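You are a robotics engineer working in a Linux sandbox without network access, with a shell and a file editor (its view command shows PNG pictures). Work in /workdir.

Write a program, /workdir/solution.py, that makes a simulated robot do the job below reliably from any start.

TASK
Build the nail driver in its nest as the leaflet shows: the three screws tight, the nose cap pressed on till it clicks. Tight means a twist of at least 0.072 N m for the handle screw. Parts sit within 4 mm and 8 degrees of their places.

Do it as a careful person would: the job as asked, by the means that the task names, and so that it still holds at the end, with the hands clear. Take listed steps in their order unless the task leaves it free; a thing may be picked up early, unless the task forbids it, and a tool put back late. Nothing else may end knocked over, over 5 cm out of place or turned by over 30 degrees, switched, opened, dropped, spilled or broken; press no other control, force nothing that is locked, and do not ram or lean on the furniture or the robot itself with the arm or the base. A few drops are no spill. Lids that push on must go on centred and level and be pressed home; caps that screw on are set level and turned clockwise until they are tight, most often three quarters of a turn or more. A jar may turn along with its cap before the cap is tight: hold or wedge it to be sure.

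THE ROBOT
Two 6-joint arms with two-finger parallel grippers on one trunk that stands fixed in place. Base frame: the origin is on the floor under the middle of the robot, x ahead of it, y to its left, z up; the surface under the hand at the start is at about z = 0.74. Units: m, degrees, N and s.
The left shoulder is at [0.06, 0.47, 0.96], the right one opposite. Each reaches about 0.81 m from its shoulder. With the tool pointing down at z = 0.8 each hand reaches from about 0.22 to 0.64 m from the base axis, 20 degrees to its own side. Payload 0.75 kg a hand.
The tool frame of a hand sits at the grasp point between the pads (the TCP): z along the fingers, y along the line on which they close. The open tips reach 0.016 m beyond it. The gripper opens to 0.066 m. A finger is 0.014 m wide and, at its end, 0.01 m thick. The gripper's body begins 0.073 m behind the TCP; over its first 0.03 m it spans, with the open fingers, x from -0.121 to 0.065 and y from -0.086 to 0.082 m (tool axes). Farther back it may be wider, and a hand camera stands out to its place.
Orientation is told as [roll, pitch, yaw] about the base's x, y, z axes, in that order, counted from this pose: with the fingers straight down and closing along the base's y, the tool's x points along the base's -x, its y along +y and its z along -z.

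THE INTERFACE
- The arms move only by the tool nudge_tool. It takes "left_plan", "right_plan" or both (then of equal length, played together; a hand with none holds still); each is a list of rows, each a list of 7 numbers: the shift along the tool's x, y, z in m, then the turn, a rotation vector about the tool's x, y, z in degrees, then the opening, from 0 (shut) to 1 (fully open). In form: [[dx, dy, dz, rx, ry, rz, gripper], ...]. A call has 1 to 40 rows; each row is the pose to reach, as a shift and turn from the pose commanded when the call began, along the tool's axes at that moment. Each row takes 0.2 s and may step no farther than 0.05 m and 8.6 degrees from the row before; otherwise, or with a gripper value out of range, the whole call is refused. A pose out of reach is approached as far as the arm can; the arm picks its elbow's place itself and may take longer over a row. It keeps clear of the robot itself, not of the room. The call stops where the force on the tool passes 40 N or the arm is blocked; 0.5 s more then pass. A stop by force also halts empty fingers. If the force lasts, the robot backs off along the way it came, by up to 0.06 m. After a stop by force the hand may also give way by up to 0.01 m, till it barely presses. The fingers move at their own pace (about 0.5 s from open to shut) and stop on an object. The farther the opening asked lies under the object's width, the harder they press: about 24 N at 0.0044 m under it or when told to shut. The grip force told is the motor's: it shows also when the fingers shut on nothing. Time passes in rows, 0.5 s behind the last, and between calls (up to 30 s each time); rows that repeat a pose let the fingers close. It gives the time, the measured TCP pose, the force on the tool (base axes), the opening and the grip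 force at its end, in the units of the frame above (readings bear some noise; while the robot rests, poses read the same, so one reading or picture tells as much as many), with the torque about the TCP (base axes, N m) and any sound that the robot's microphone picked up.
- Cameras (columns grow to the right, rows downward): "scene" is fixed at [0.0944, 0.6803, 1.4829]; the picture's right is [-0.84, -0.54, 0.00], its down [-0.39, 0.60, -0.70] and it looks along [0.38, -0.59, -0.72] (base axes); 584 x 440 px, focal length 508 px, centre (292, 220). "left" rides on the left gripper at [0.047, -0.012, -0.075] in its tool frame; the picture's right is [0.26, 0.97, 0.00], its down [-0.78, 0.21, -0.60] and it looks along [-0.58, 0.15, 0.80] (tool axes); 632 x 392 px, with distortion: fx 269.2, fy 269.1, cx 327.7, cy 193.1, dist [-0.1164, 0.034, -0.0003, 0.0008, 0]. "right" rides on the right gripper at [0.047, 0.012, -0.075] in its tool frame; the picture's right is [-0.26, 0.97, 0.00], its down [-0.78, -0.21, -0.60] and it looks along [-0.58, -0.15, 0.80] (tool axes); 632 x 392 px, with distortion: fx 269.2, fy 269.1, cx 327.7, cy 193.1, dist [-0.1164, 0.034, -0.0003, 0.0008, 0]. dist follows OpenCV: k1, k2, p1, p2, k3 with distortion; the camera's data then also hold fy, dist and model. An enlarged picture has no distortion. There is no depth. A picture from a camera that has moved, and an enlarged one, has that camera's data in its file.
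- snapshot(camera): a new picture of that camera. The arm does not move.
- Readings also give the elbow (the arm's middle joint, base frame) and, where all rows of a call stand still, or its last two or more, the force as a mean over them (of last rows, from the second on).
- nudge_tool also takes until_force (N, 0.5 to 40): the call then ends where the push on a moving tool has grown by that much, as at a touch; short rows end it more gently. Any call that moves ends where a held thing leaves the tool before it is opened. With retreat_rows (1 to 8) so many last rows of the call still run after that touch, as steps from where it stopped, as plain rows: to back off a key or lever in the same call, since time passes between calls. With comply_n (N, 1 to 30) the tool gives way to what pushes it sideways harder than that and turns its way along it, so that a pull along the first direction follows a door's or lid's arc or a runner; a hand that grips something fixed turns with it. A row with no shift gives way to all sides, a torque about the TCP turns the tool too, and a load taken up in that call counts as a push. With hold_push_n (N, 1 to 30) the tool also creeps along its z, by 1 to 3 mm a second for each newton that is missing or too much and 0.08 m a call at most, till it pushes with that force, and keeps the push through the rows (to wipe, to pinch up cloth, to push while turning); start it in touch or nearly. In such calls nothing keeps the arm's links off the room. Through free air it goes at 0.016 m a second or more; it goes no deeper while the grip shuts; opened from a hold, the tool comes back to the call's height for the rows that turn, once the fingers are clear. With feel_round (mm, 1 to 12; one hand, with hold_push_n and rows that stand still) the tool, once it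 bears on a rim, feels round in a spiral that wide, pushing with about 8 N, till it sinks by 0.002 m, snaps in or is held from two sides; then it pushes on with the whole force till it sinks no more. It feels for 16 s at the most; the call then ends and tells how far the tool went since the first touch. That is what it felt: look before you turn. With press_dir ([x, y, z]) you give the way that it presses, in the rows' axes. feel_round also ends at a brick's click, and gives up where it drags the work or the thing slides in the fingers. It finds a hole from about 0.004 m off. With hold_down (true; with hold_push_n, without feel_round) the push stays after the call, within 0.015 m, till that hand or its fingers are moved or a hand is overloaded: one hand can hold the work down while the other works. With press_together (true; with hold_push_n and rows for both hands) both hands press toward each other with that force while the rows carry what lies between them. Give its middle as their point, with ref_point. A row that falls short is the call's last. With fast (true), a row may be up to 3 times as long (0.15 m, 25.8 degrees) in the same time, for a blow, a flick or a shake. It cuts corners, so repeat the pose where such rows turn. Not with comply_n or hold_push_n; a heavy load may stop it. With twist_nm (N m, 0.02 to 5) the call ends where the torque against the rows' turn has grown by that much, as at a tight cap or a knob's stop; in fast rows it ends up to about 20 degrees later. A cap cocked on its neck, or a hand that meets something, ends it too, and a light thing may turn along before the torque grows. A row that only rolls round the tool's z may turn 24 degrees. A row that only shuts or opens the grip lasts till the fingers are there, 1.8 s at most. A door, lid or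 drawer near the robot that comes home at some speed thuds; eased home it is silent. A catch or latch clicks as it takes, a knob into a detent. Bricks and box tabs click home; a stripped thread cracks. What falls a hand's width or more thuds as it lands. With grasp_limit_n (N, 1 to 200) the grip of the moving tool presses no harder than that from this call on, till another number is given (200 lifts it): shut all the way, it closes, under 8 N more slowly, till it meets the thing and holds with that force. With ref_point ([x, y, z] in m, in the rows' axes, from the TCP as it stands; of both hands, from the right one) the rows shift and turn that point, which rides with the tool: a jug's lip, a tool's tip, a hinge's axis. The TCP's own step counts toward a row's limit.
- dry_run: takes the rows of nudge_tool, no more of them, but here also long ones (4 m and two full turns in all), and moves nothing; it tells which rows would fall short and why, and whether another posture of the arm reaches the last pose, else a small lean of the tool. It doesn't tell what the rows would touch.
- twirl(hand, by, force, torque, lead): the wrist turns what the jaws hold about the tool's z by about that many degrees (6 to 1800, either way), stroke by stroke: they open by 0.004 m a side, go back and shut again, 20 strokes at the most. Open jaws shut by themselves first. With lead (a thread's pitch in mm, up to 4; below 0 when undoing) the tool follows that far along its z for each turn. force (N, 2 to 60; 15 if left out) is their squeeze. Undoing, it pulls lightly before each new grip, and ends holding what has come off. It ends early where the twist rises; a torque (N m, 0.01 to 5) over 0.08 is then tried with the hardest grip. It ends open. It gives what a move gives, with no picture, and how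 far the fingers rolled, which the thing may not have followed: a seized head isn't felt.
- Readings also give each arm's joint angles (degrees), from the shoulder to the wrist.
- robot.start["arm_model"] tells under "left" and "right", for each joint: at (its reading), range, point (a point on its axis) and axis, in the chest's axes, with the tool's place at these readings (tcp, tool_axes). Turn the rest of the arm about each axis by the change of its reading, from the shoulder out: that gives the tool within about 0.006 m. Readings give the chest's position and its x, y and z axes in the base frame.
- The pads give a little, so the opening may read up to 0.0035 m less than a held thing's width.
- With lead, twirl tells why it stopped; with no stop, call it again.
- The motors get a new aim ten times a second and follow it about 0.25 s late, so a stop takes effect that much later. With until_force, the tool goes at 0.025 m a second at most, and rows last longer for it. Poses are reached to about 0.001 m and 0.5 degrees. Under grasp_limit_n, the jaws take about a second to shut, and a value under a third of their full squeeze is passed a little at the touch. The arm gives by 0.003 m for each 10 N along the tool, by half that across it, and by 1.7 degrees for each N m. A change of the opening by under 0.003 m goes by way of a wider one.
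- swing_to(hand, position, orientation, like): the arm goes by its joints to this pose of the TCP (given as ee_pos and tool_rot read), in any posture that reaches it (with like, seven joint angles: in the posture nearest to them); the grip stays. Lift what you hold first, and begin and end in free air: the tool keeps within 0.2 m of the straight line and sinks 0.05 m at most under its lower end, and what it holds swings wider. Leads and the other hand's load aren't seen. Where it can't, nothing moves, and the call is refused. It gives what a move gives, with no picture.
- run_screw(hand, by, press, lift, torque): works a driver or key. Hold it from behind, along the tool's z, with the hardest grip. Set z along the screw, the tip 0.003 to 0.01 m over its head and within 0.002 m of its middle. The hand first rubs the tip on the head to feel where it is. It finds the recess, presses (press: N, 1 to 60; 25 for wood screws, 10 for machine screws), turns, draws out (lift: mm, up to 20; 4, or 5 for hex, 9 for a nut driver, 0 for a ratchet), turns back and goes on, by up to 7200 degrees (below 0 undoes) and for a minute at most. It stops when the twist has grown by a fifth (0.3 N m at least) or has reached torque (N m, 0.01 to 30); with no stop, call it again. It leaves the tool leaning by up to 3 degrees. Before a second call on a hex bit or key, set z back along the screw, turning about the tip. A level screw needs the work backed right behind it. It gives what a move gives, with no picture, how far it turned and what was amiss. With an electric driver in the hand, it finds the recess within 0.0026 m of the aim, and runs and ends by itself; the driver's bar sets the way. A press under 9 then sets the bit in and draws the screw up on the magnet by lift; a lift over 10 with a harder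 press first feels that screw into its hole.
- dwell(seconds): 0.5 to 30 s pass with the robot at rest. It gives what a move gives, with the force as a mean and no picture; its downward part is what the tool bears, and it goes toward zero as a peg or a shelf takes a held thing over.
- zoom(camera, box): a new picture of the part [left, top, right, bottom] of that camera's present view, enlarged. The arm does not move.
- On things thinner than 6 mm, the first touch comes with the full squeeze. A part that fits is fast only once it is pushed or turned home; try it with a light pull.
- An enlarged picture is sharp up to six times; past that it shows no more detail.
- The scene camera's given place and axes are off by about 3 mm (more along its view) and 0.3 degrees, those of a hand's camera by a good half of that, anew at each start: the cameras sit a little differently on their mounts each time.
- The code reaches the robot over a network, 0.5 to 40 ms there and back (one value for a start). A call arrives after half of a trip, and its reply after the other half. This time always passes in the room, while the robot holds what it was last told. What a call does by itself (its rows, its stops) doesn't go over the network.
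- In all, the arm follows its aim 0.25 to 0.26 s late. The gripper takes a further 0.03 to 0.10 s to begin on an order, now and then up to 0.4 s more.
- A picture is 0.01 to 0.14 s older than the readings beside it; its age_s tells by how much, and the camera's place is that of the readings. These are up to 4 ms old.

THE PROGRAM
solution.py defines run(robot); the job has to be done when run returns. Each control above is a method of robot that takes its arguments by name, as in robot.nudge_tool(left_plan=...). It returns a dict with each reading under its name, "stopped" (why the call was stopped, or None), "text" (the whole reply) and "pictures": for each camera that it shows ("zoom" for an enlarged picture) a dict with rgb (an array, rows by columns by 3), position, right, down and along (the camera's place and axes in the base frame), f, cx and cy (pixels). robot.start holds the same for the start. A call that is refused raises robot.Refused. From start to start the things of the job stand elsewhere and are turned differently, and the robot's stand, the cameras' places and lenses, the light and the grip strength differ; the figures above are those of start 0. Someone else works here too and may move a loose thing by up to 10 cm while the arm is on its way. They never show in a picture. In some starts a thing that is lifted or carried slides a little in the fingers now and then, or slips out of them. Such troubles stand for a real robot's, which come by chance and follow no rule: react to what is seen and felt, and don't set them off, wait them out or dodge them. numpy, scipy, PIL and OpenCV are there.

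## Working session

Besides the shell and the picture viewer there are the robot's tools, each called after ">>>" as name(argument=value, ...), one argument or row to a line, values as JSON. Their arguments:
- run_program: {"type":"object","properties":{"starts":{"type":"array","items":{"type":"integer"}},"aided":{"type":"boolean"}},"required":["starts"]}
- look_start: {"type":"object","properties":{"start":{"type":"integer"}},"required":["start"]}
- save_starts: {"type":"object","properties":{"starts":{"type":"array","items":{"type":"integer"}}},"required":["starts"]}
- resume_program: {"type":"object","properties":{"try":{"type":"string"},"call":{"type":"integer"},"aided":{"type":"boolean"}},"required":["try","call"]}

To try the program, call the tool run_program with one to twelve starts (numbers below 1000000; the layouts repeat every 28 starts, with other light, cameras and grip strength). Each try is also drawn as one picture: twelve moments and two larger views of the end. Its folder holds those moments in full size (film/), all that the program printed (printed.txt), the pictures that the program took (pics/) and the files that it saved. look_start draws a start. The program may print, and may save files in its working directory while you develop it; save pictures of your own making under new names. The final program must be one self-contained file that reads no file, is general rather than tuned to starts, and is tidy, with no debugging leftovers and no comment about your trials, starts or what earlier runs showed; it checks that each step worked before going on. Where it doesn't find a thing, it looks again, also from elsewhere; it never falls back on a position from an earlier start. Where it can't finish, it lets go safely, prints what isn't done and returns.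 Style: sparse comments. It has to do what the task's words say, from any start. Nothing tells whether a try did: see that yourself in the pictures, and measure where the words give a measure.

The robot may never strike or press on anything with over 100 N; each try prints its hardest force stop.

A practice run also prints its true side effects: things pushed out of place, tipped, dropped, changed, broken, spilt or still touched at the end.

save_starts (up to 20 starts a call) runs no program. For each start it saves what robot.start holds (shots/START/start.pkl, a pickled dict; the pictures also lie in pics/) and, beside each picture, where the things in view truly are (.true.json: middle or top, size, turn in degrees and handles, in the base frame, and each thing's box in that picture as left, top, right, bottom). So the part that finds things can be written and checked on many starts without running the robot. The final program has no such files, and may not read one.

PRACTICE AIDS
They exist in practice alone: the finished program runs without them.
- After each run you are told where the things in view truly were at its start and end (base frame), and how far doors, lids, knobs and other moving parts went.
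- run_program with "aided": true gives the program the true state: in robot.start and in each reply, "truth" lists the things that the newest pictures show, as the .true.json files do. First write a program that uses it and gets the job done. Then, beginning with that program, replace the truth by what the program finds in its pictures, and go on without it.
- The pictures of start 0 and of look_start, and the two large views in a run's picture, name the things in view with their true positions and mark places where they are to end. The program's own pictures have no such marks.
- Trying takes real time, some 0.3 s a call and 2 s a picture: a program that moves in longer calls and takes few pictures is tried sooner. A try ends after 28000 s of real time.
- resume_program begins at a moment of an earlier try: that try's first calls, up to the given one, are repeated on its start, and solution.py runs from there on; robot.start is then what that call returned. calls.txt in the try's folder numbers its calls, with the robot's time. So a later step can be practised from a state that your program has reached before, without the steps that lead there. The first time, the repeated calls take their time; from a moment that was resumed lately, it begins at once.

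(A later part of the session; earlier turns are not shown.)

>>> run_program(
  starts=[3],
  aided=true,
)

```text
start 3: the program ran to its end; ended at 554 s after 334 calls; force stops 0; side effects: none; picture: runs/019_start3/film.png
truly, at the start (base frame, m): pegged handle half middle [0.374, 0.23, 0.751], turned -128.0 degrees; collared nail tube middle [0.611, -0.11, 0.762], turned -14.0 degrees; brass ram middle [0.564, -0.056, 0.757], turned -15.0 degrees; ram spring middle [0.545, -0.128, 0.757], turned -15.0 degrees; nylon buffer middle [0.531, -0.181, 0.759], turned -15.0 degrees; release button middle [0.521, 0.062, 0.747], turned -110.0 degrees; button spring middle [0.52, -0.225, 0.752], turned -15.0 degrees; drilled handle half middle [0.588, 0.219, 0.749], turned -161.0 degrees; handle screw middle [0.631, -0.311, 0.754], turned -4.0 degrees; handle screw middle [0.372, -0.297, 0.754], turned 69.0 degrees; handle screw middle [0.391, -0.17, 0.754], turned -54.0 degrees; chrome nose cap middle [0.58, -0.231, 0.759], turned -14.0 degrees; electric cross screwdriver middle [0.437, -0.372, 0.899], turned -90.0 degrees; way bar (green end pushed in: it drives in; red: o middle [0.433, -0.372, 0.848], slid to 0.005 (shut -0.005, open 0.005); cross screwdriver middle [0.527, -0.372, 0.837], turned -90.0 degrees; screw stand middle [0.345, -0.276, 0.751], turned -92.0 degrees
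truly, at the end (base frame, m): pegged handle half middle [0.419, -0.01, 0.757], turned -90.0 degrees; collared nail tube middle [0.463, -0.127, 0.763], turned -178.0 degrees; brass ram middle [0.461, -0.034, 0.763], turned -180.0 degrees; ram spring middle [0.462, 0.012, 0.763], turned 0.0 degrees; nylon buffer middle [0.461, 0.04, 0.763], turned 0.0 degrees; release button middle [0.521, 0.062, 0.747], turned -110.0 degrees; button spring middle [0.519, -0.224, 0.752], turned 166.0 degrees; drilled handle half middle [0.588, 0.219, 0.749], turned -161.0 degrees; handle screw middle [0.631, -0.311, 0.754], turned -4.0 degrees; handle screw middle [0.372, -0.297, 0.754], turned 69.0 degrees; handle screw middle [0.391, -0.17, 0.754], turned -54.0 degrees; chrome nose cap middle [0.579, -0.231, 0.759], turned -15.0 degrees; works board middle [0.575, -0.14, 0.749], turned -105.0 degrees; screwdriver block middle [0.483, -0.372, 0.775], turned -90.0 degrees; cross screwdriver middle [0.527, -0.372, 0.837], turned -90.0 degrees; way bar (green end pushed in: it drives in; red: o middle [0.433, -0.372, 0.848], slid to 0.005 (shut -0.005, open 0.005)
truly, parts that move: way bar (green end pushed in: it drives in; red: o slides from -5 (shut) to 5 (open) mm: 5 at the start, 5 to 5 on the way, 5 at the end; electric cross screwdriver shaft turns from 0 (shut) to 360 (open) degrees: -0 at the start, -0 to -0 on the way, -0 at the end
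```

```bash
cd /workdir; cut -c1-170 runs/019_start3/log.txt | grep -v CHECKP | head -150
```

```text
46 59s fingers left [0.68 0.6  0.6  1.   1.   1.   1.  ] [-2.95  1.47  4.7 ]
46 59s fingers right [0.63 0.63 1.   1.   1.   1.   1.  ] [-1.1   0.06  2.15]
78 138s inspect [ 632.  -308.   754.5] 2 0.786812689763723
84 145s inspect [ 392.  -168.   754.5] 2 0.6424415941477941
90 151s inspect [ 374.  -294.   754.5] 2 0.8625550243694634
90 151s PLAN pegged half ('left', 0.75, 6, 0.0, array([ 0.26,  0.  , -0.97]))
93 156s sight pegged half 0.97 [ 0.61 -1.17 -0.31 -0.02 -0.04 -0.04]
98 161s pick miss [-0.1   0.39 -0.07] width 39.5
100 163s lifted [0.98] [-0.11 -0.05 -0.2  -0.08  0.32 -0.35]
104 175s over right [0.97 0.91] [-0.24  0.11  0.27  0.03 -0.19 -0.11]
111 183s align [0.75 0.44 1.63] [0.95 0.9 ] [ 0.26  0.06 -0.22  0.19 -0.09  0.12]
114 186s align [ 0.07 -0.   -0.55] [0.96 0.9 ] [ 0.05 -0.04  0.09 -0.11 -0.09  0.01]
117 190s step [-0.5  -0.36 -2.19] high 1.5 3.0 [0.95 0.89] [0.06 0.01 0.08 0.01 0.39 0.03]
120 193s step [-0.04 -0.36 -3.82] high -0.2 7.8 [0.93 0.88] [ 0.02  0.03  0.05 -0.05  2.85 -0.03]
124 198s align [-0.44 -0.08  0.07] [0.95 0.93] [ 0.9  -0.24 -1.2   0.07  0.22  0.1 ]
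127 203s step [0.37 0.39 1.39] high -1.6 -1.2 [0.95 0.85] [-0.97  0.13  1.17  0.06 -0.08 -0.08]
130 206s step [-0.58 -0.42  0.29] high -0.3 -0.2 [0.93 0.85] [-0.11  0.1  -0.04 -0.02  0.13  0.01]
134 210s check pegged half 0.94 [ 0.64  0.5   0.01  0.31 -0.16  0.04]
135 211s check pegged half 0.91 [ 0.58  0.3  -0.16  0.05 -0.    0.02]
136 214s TRUTH [([0.42, -0.011, 0.757], 0, -90.0)]
136 214s PLAN tube ('right', 1.51, 6, 0.0, array([ 0.26,  0.  , -0.97]))
139 221s sight tube 0.78 [-0.9  -0.25 -0.86 -0.04  0.16  0.22]
143 226s pick miss [ 0.54 -0.81 -0.15] width 16.1
145 228s lifted [0.77] [-0.23  0.11 -0.14  0.03  1.05  0.16]
149 240s over left [0.53 0.57] [-0.03  0.39  0.55  0.21 -0.39 -0.42]
152 243s align [-0.13  0.65  0.77] [0.45 0.67] [ 0.51 -0.08  0.14 -0.02  0.06 -0.03]
155 247s step [ 0.28  0.09 -1.44] high 1.4 1.5 [0.39 0.56] [-0.37 -0.18  0.16 -0.05  0.06 -0.02]
159 250s check tube 0.47 [-0.05  0.27 -0.02 -0.11  1.53 -0.08]
160 252s check tube 0.55 [-0.41  0.36 -0.48  0.06  0.01  0.23]
161 255s TRUTH [([0.463, -0.128, 0.763], 90, -179.0)]
161 255s PLAN buffer ('right', 2.64, 6, 4.4, array([ 0.34,  0.09, -0.94]))
163 256s sight buffer 1.00 [-0.62 -0.55  0.2  -0.04  0.18 -0.16]
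168 261s pick miss [0.33 0.21 1.27] width 20.4
170 263s lifted [0.78] [-0.22  0.05  0.98 -0.08  0.01  0.14]
174 271s over left [0.85 0.75] [ 0.14 -0.08 -0.22 -0.26  0.87  0.06]
181 279s align [ 1.58 -0.71 -2.69] [0.84 0.8 ] [ 0.    0.09  0.11 -0.04 -0.24  0.16]
188 286s align [ 0.35 -0.77 -0.67] [0.79 0.82] [-0.02 -0.16  0.07 -0.06  0.24  0.07]
191 290s step [-0.51 -0.38 -2.96] high 2.8 3.1 [0.8  0.73] [ 0.67  0.32 -1.51  0.03 -0.86 -0.23]
199 298s align [-0.04  0.01  0.23] [0.79 0.8 ] [-0.57 -0.2   1.41 -0.04  0.62  0.07]
202 302s step [-1.16 -0.26  0.64] high -0.7 -0.6 [0.81 0.71] [-0.03  0.01 -0.   -0.07  0.31  0.01]
205 306s step [-0.4  -2.36 -4.38] high 4.3 4.5 [0.83 0.61] [-0.37  0.05  0.66  0.14  0.25 -0.15]
213 317s align [ 0.21 -1.2  -1.87] [0.82 0.61] [ 0.3  -0.48 -0.45 -0.1  -0.19  0.04]
218 322s align [0.46 0.81 1.18] [0.75 0.74] [-0.03  0.26 -0.01 -0.   -0.05  0.1 ]
225 331s align [ 0.79  0.66 -1.25] [0.8 0.8] [ 0.1   0.12 -0.15  0.03 -0.2  -0.06]
228 334s align [ 0.77  0.51 -0.11] [0.78 0.79] [-0.   -0.04  0.08  0.01  0.03 -0.07]
235 343s align [ 0.56  0.19 -1.71] [0.8  0.77] [ 0.04 -0.06 -0.05 -0.04  0.18  0.06]
238 347s step [0.08 0.6  0.3 ] high -0.4 -0.2 [0.82 0.59] [-0.01  0.22 -0.16  0.1   0.08 -0.04]
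241 351s step [-0.72  0.57  2.21] high -2.3 -2.2 [0.81 0.74] [-0.05 -0.15  0.11  0.   -0.24 -0.09]
244 355s step [-0.1  -0.3  -0.71] high 0.6 0.8 [0.78 0.47] [-0.07 -0.25  0.01 -0.09 -0.34 -0.12]
248 361s check buffer 0.97 [-0.45  0.36  3.02 -0.83 -0.15  0.62]
249 362s check buffer 1.00 [-0.16 -0.03 -0.72 -1.49  1.54  0.49]
250 365s TRUTH [([0.462, 0.04, 0.763], 90, 0.0)]
250 365s PLAN ram ('right', 1.59, 6, 0.0, array([ 0.34,  0.  , -0.94]))
252 367s sight ram 0.96 [-1.11 -0.43 -1.66 -0.26  0.17 -0.18]
255 370s pick miss [-0.44 -0.91 -0.56] width 16.7
257 373s lifted [0.92] [ 0.07 -0.16  0.82 -0.06 -1.52  0.27]
261 382s over left [0.9  0.76] [ 0.6   0.11 -1.47 -0.34  0.84  0.25]
264 385s align [ 0.15 -1.   -2.16] [0.79 0.62] [ 0.36  0.21 -0.69 -0.41  2.55  0.36]
271 394s align [0.26 0.69 1.58] [0.68 0.58] [-0.14  0.12  0.22 -0.06  1.8  -0.08]
275 399s align [ 0.11 -0.26 -0.87] [0.75 0.62] [-0.01  0.07 -0.26 -0.13 -1.74 -0.22]
278 404s step [ 0.25  0.24 -2.06] high 1.3 2.8 [0.65 0.74] [-0.46 -0.07  0.16  0.19 -1.78 -0.48]
281 409s step [ 2.67  0.45 -2.55] high 2.3 2.8 [0.73 0.61] [ 0.94  0.16  0.01 -0.08  0.16 -0.15]
285 413s check ram 0.80 [-0.66 -0.88  0.96  0.09  1.51  0.17]
286 414s check ram 0.85 [-0.58 -0.93  0.41  0.82  0.05  0.03]
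287 416s TRUTH [([0.461, -0.032, 0.763], 90, -180.0)]
287 417s PLAN ram spring ('right', 1.28, 6, 1.4, array([ 0.26,  0.09, -0.96]))
289 418s sight ram spring 0.55 [-2.35 -0.28 -0.18  0.01 -0.08 -0.33]
296 424s pick miss [-0.14 -0.73 -1.06] width 16.7
298 426s lifted [0.48] [-2.39 -0.01  0.07 -0.15 -9.    0.46]
302 435s over left [0.49 0.43] [ 1.61 -0.15  0.17  0.2   8.5  -0.69]
305 438s align [0.28 0.38 3.5 ] [0.5  0.51] [-0.44 -0.08  2.98  0.29  4.71 -0.55]
309 443s align [-0.8  -0.73  1.72] [0.52 0.52] [-0.73 -0.07  0.74  0.04 -2.28  0.17]
314 451s align [ 0.76  0.25 -0.26] [0.48 0.53] [ 0.75  0.06 -1.37 -0.3  -0.15  0.49]
317 455s step [0.16 0.03 1.45] high -1.9 -1.0 [0.47 0.47] [ 0.1  -0.15  0.07 -0.03  1.18 -0.07]
320 461s step [-1.33 -0.72 -0.43] high 0.3 0.6 [0.44 0.4 ] [-0.  0.  0.  0. -0.  0.]
324 465s check ram spring 0.49 [ 0.73 -0.28  0.35 -0.12  1.67  0.86]
325 466s check ram spring 0.50 [ 0.92  0.16 -0.02 -0.78  0.22  0.76]
326 469s TRUTH [([0.462, 0.012, 0.763], 90, 0.0)]
326 470s PLAN button spring ('right', 1.69, 6, 3.6, array([-0.25, -0.17, -0.95]))
328 474s sight button spring 0.88 [ 0.15 -0.95  0.16 -0.14  0.24 -0.44]
332 478s pick miss [ 0.11  0.66 -0.44] width 0.0
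334 479s Traceback (most recent call last):
  File "solution.py", line 1565, in run
    seen=put(B,part,(B.nest.pose if part is half else half.pose)@part.home,[B.nest]+[half]*(part is not half))
  File "solution.py", line 1555, in put
    B.pick(part,move);seen=B.insert(part,move,goal,anchors)
    ~~~~~~^^^^^^^^^^^
  File "solution.py", line 1444, in pick
    raise Lost(part)
<run_path>.Lost: <<run_path>.Part object at 0x7f361fd327b0>
```

```bash
cd /workdir; wc -l src/*.py tools/*; cat /tmp/x3.py
```

```text
   89 src/a_geom.py
  160 src/b_shape.py
  152 src/c_view.py
  221 src/d_arm.py
  144 src/e_parts.py
  277 src/f_bench.py
  171 src/g_survey.py
   93 src/h_search.py
   51 src/i_plan.py
  150 src/j_hands.py
   25 src/kin0.py
    2 tools/build.sh
   54 tools/dev.py
    4 tools/ed.py
   42 tools/harness.py
   21 tools/kin.py
   14 tools/mont.py
   29 tools/sdev.py
    8 tools/vdev.py
   36 tools/viz.py
 1743 total
def tr(B,name): return [(t['centre'],t.get('tilt'),t.get('yaw')) for t in B.robot.truth if name in t['name']]
def put(B,part,goal,anchors):
    move=plan(B.arms,part,part.pose,[goal],B.terrain(part))
    log('PLAN',part.name,move and (move.arm.name,round(float(move.cost),2),move.pick.gap,round(float(move.places[0].lift),1),move.places[0].tool[2,:3]))
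    B.pick(part,move);seen=B.insert(part,move,goal,anchors)
    log('TRUTH',tr(B,{'pegged half':'pegged','drilled half':'drilled','ram':'brass','button':'release','screw':'handle screw'}.get(part.name,part.name)))
    return seen
def run(robot):
    B=begin(robot,Handler)
    try:
        B.first_look()
        checkpoint(B,'looked')
        half=B.parts[0]
        for part in B.parts[:8]:
            seen=put(B,part,(B.nest.pose if part is half else half.pose)@part.home,[B.nest]+[half]*(part is not half))
            if part is half: half.pose=rested(half.shape,half.pose,seen)
            checkpoint(B,part.name.replace(' ','_'))
        half.shape=CLOSED;half.relief=None,[]
        for p in B.parts[2:8]: p.pose=None
        for part in B.parts[8:11]:
            part.pose=rested(part.shape,raised(half.pose@part.home,4.8),put(B,part,half.pose@part.home,[B.nest,half]))
        checkpoint(B,'screws')
    except Exception:
        log(traceback.format_exc())
```

```bash
cd /workdir; cat src/a_geom.py src/b_shape.py
```

```text
"""Builds the nail driver in its nest, guided by the hand cameras."""
import itertools
from collections import namedtuple
from contextlib import contextmanager

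import cv2
import numpy as np
from scipy.optimize import least_squares
from scipy.spatial import ConvexHull, cKDTree
from scipy.spatial.transform import Rotation

MM = 0.001
DEG = np.pi / 180
TABLE = 0.74
PLATE = 0.006
X, Y, Z = np.eye(3)
inv = np.linalg.inv
norm = np.linalg.norm


class Failed(Exception):
    """A step did not work."""


# ---------------------------------------------------------------- geometry

def rot(v):
    return cv2.Rodrigues(np.asarray(v, float))[0]


def rotvec(R):
    return Rotation.from_matrix(R).as_rotvec()


def frame(R=np.eye(3), p=(0, 0, 0)):
    T = np.eye(4)
    T[:3, :3], T[:3, 3] = R, p
    return T


def shift(x=0.0, y=0.0, z=0.0):
    """A shift given in mm."""
    return frame(p=np.array([x, y, z]) * MM)


def turn(axis, degrees):
    return frame(rot(np.asarray(axis) * degrees * DEG))


def flat(x, y, z, yaw):
    return frame(rot(Z * yaw), (x, y, z))


def twist(d):
    return frame(rot(d[3:]), d[:3])


def untwist(T):
    return np.r_[T[:3, 3], rotvec(T[:3, :3])]


def apply(T, P):
    return np.asarray(P) @ T[:3, :3].T + T[:3, 3]


def unit(v):
    return v / np.sqrt(np.sum(v * v, axis=-1, keepdims=True) + 1e-24)


def heading(T):
    return np.arctan2(T[1, 0], T[0, 0])


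def angle(a, b):
    return np.arccos(np.clip(unit(a) @ unit(b), -1, 1)) / DEG


def spread(move, tilt):
    """Covariance of a pose from its deviations in mm and degrees."""
    return np.diag(np.r_[np.ones(3) * move * MM, np.ones(3) * tilt * DEG] ** 2 + 1e-14)


def carried(T, cov):
    """The covariance of a pose's error, as felt in a frame T that rides with it."""
    R, A = T[:3, :3].T, np.zeros((6, 6))
    A[:3, :3] = A[3:, 3:] = R
    A[:3, 3:] = R @ np.cross(np.eye(3), T[:3, 3]).T
    return A @ cov @ A.T


# ---------------------------------------------------------------- shapes (in mm)

# How a thing's edge shows: weights on log RGB that fall on going outward. ANY: any contrast.
ANY, LIGHT, DARK = (0, 0, 0), (.3, .5, .2), (-.3, -.5, -.2)
BLACK, STEEL = (-1.7, -.25, 1.45), (-1.2, .2, 1.4)
GREY, GOLD, RED, GREEN = (-1.5, 0, 1.5), (.6, .4, -1), (1, -.7, -.3), (-1, 1, 0)


class Solid:
    """A convex body."""

    def __init__(self, corners, look=None):
        self.corners = np.asarray(corners, float) * MM
        self.planes = np.unique(ConvexHull(self.corners).equations.round(7), axis=0)
        self.look, self.centre = look, self.corners.mean(axis=0)
        self.radius = norm(self.corners - self.centre, axis=1).max() + MM

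    def hides(self, eye, P, margin):
        sight, centre = P - eye, self.centre - eye
        aside = centre @ centre - (sight @ centre) ** 2 / np.einsum('ij,ij->i', sight, sight)
        near = aside < (self.radius + margin) ** 2
        if near.any():
            normals, offsets = self.planes[:, :3], self.planes[:, 3] - margin
            start, slope = normals @ eye + offsets, sight[near] @ normals.T + 1e-15
            t = -start / slope
            near[near] = np.where(slope < 0, t, 0).max(axis=1) < np.where(slope > 0, t, 1).min(axis=1, initial=1)
        return near

    def cloud(self, step):
        points = [self.corners]
        for a, b, c in self.corners[ConvexHull(self.corners).simplices]:
            n = int(max(norm(b - a), norm(c - a), norm(c - b)) / step) + 1
            u, v = np.array(np.triu_indices(n + 1))[..., None] / n
            points.append(a + u * (b - a) + (1 - v) * (c - a))
        points = np.vstack(points)
        return points[np.unique(np.round(points / (0.7 * step)), axis=0, return_index=True)[1]]

    def top(self, T, xy):
        """The height of the body at T over these places; 0 beside it."""
        normals = self.planes[:, :3] @ T[:3, :3].T
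        rise = np.where(abs(normals[:, 2]) < 1e-6, 1e-6, normals[:, 2])
        z = (normals @ T[:3, 3] - self.planes[:, 3] - xy @ normals[:, :2].T) / rise
        upper = z[..., rise > 0].min(axis=-1)
        return upper * (upper >= z[..., rise < 0].max(axis=-1))


class Rim:
    """An edge line; it runs anticlockwise round its face, seen from outside."""

    def __init__(self, points, facing=Z, look=ANY, closed=True):
        points = np.asarray(points, float) * MM
        self.points = np.vstack([points, points[:1]]) if closed else points
        self.facing, self.look = np.asarray(facing, float), look


class Shape:
    """Solids, of which the first `surfaces` may bear other things, with more edge lines and with hollows."""

    def __init__(self, solids, rims=(), hollows=(), surfaces=0):
        self.solids, self.rims, self.hollows, self.surfaces = list(solids), list(rims), list(hollows), surfaces
        self.corners = np.vstack([s.corners for s in self.solids])
        self.middle = (self.corners.min(axis=0) + self.corners.max(axis=0)) / 2
        self.members = [(self, np.eye(4))]

    def hides(self, eye, P, margin):
        return np.any([s.hides(eye, P, margin) for s in self.solids], axis=0)

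    def cloud(self, step):
        """Points on the solids' surfaces, about `step` mm apart."""
        return np.vstack([s.cloud(step * MM) for s in self.solids])

    def edges(self, T, step):
        """Visible edge points, their directions and looks, with the shape at T before a camera."""
        eye = inv(T)[:3, 3]
        rows = [np.zeros((0, 9))]
        rows += [dotted(r.points, r.look, step) for r in self.rims if (eye - r.points[0]) @ r.facing > 0]
        for s in self.solids:
            seen = apply(T, s.corners)
            if s.look and seen[:, 2].min() > 0.01:
                ring = cv2.convexHull(np.float32(seen[:, :2] / seen[:, 2:]), clockwise=True, returnPoints=False)[:, 0]
                line = dotted(s.corners[np.append(ring, ring[0])], s.look, step)
                for other in self.solids:
                    if other is not s and other.look == s.look and norm(other.centre - s.centre) < other.radius + s.radius:
                        line = line[~other.hides(eye, 2 * line[:, :3] - eye, -0.2 * MM)]
                rows.append(line)
        rows = np.vstack(rows)
        return rows[~self.hides(eye, rows[:, :3], -0.2 * MM)]


class Group:
    """Shapes that are looked for together, from (shape, pose) pairs."""

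    def __init__(self, members):
        self.members = members
        self.corners = np.vstack([apply(T, shape.corners) for shape, T in members])
        self.middle = self.corners.mean(axis=0)


class Spring(Shape):
    """A wire wound round the x axis; the shining outer face of its coils is looked for."""

    def __init__(self, length, radius, face, turns):
        super().__init__([lathe([(-length / 2 - face, radius), (length / 2 + face, radius)])])
        t = np.linspace(-0.5, 0.5, int(turns * 24))
        a = 2 * np.pi * turns * (t + 0.5)
        helix = np.c_[length * t, radius * np.sin(a), -radius * np.cos(a)]
        self.borders = (helix - face * X) * MM, (helix + face * X)[::-1] * MM

    def edges(self, T, step):
        rows = np.vstack([dotted(line, STEEL, step) for line in self.borders])
        outward, sight = rows[:, 1:3], inv(T)[1:3, 3] - rows[:, 1:3]
        return rows[np.sum(unit(outward) * unit(sight), axis=1) > 0.45]


def dotted(line, look, step):
    parts = np.diff(line, axis=0)
    ends = np.cumsum(norm(parts, axis=1))
    at = np.arange(step / 2, ends[-1], step)
    k = np.searchsorted(ends, at)
    along = unit(parts[k])
    return np.hstack([line[k + 1] - along * (ends[k] - at)[:, None], along, np.zeros_like(along) + look])


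def circle(centre, radius, axis=Z, n=24):
    a = np.arange(n)[:, None] * 2 * np.pi / n
    u = unit(np.cross(axis, (0.6, 0.8, 0.01)))
    return np.asarray(centre) + radius * (np.cos(a) * u + np.sin(a) * np.cross(axis, u))


def lathe(profile, look=None, axis=X, at=(0, 0, 0)):
    return Solid(np.vstack([circle(at + s * axis, r, axis) for s, r in profile]), look)


def block(xs, ys, zs, look=None):
    return Solid(list(itertools.product(xs, ys, zs)), look)


def slab(xs, ys, zs, radii, bevels, look):
    """A block with rounded upright edges and bevels below and above."""
    def ring(inset, z):
        (x0, x1), (y0, y1) = np.array([xs, ys]) + (inset, -inset)
        return level(rounded(np.c_[(x0, x1, x1, x0), (y0, y0, y1, y1), radii]), z)
    return Solid(np.vstack([ring(bevels[0], zs[0]), ring(0, zs[0] + bevels[0]),
                            ring(0, zs[1] - bevels[1]), ring(bevels[1], zs[1])]), look)


def level(points, z):
    return np.c_[points, np.full(len(points), z)]


def rounded(corners):
    """An outline from (x, y, corner radius) rows."""
    corners, out = np.array(corners, float), []
    for before, (*at, r), after in zip(np.roll(corners, 1, 0), corners, np.roll(corners, -1, 0)):
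        u, v = unit(before[:2] - at), unit(after[:2] - at)
        for a in np.linspace(0, np.pi / 2, 6 if r else 1):
            out.append(at + r * (u * (1 - np.sin(a)) + v * (1 - np.cos(a))))
    return np.array(out)
```

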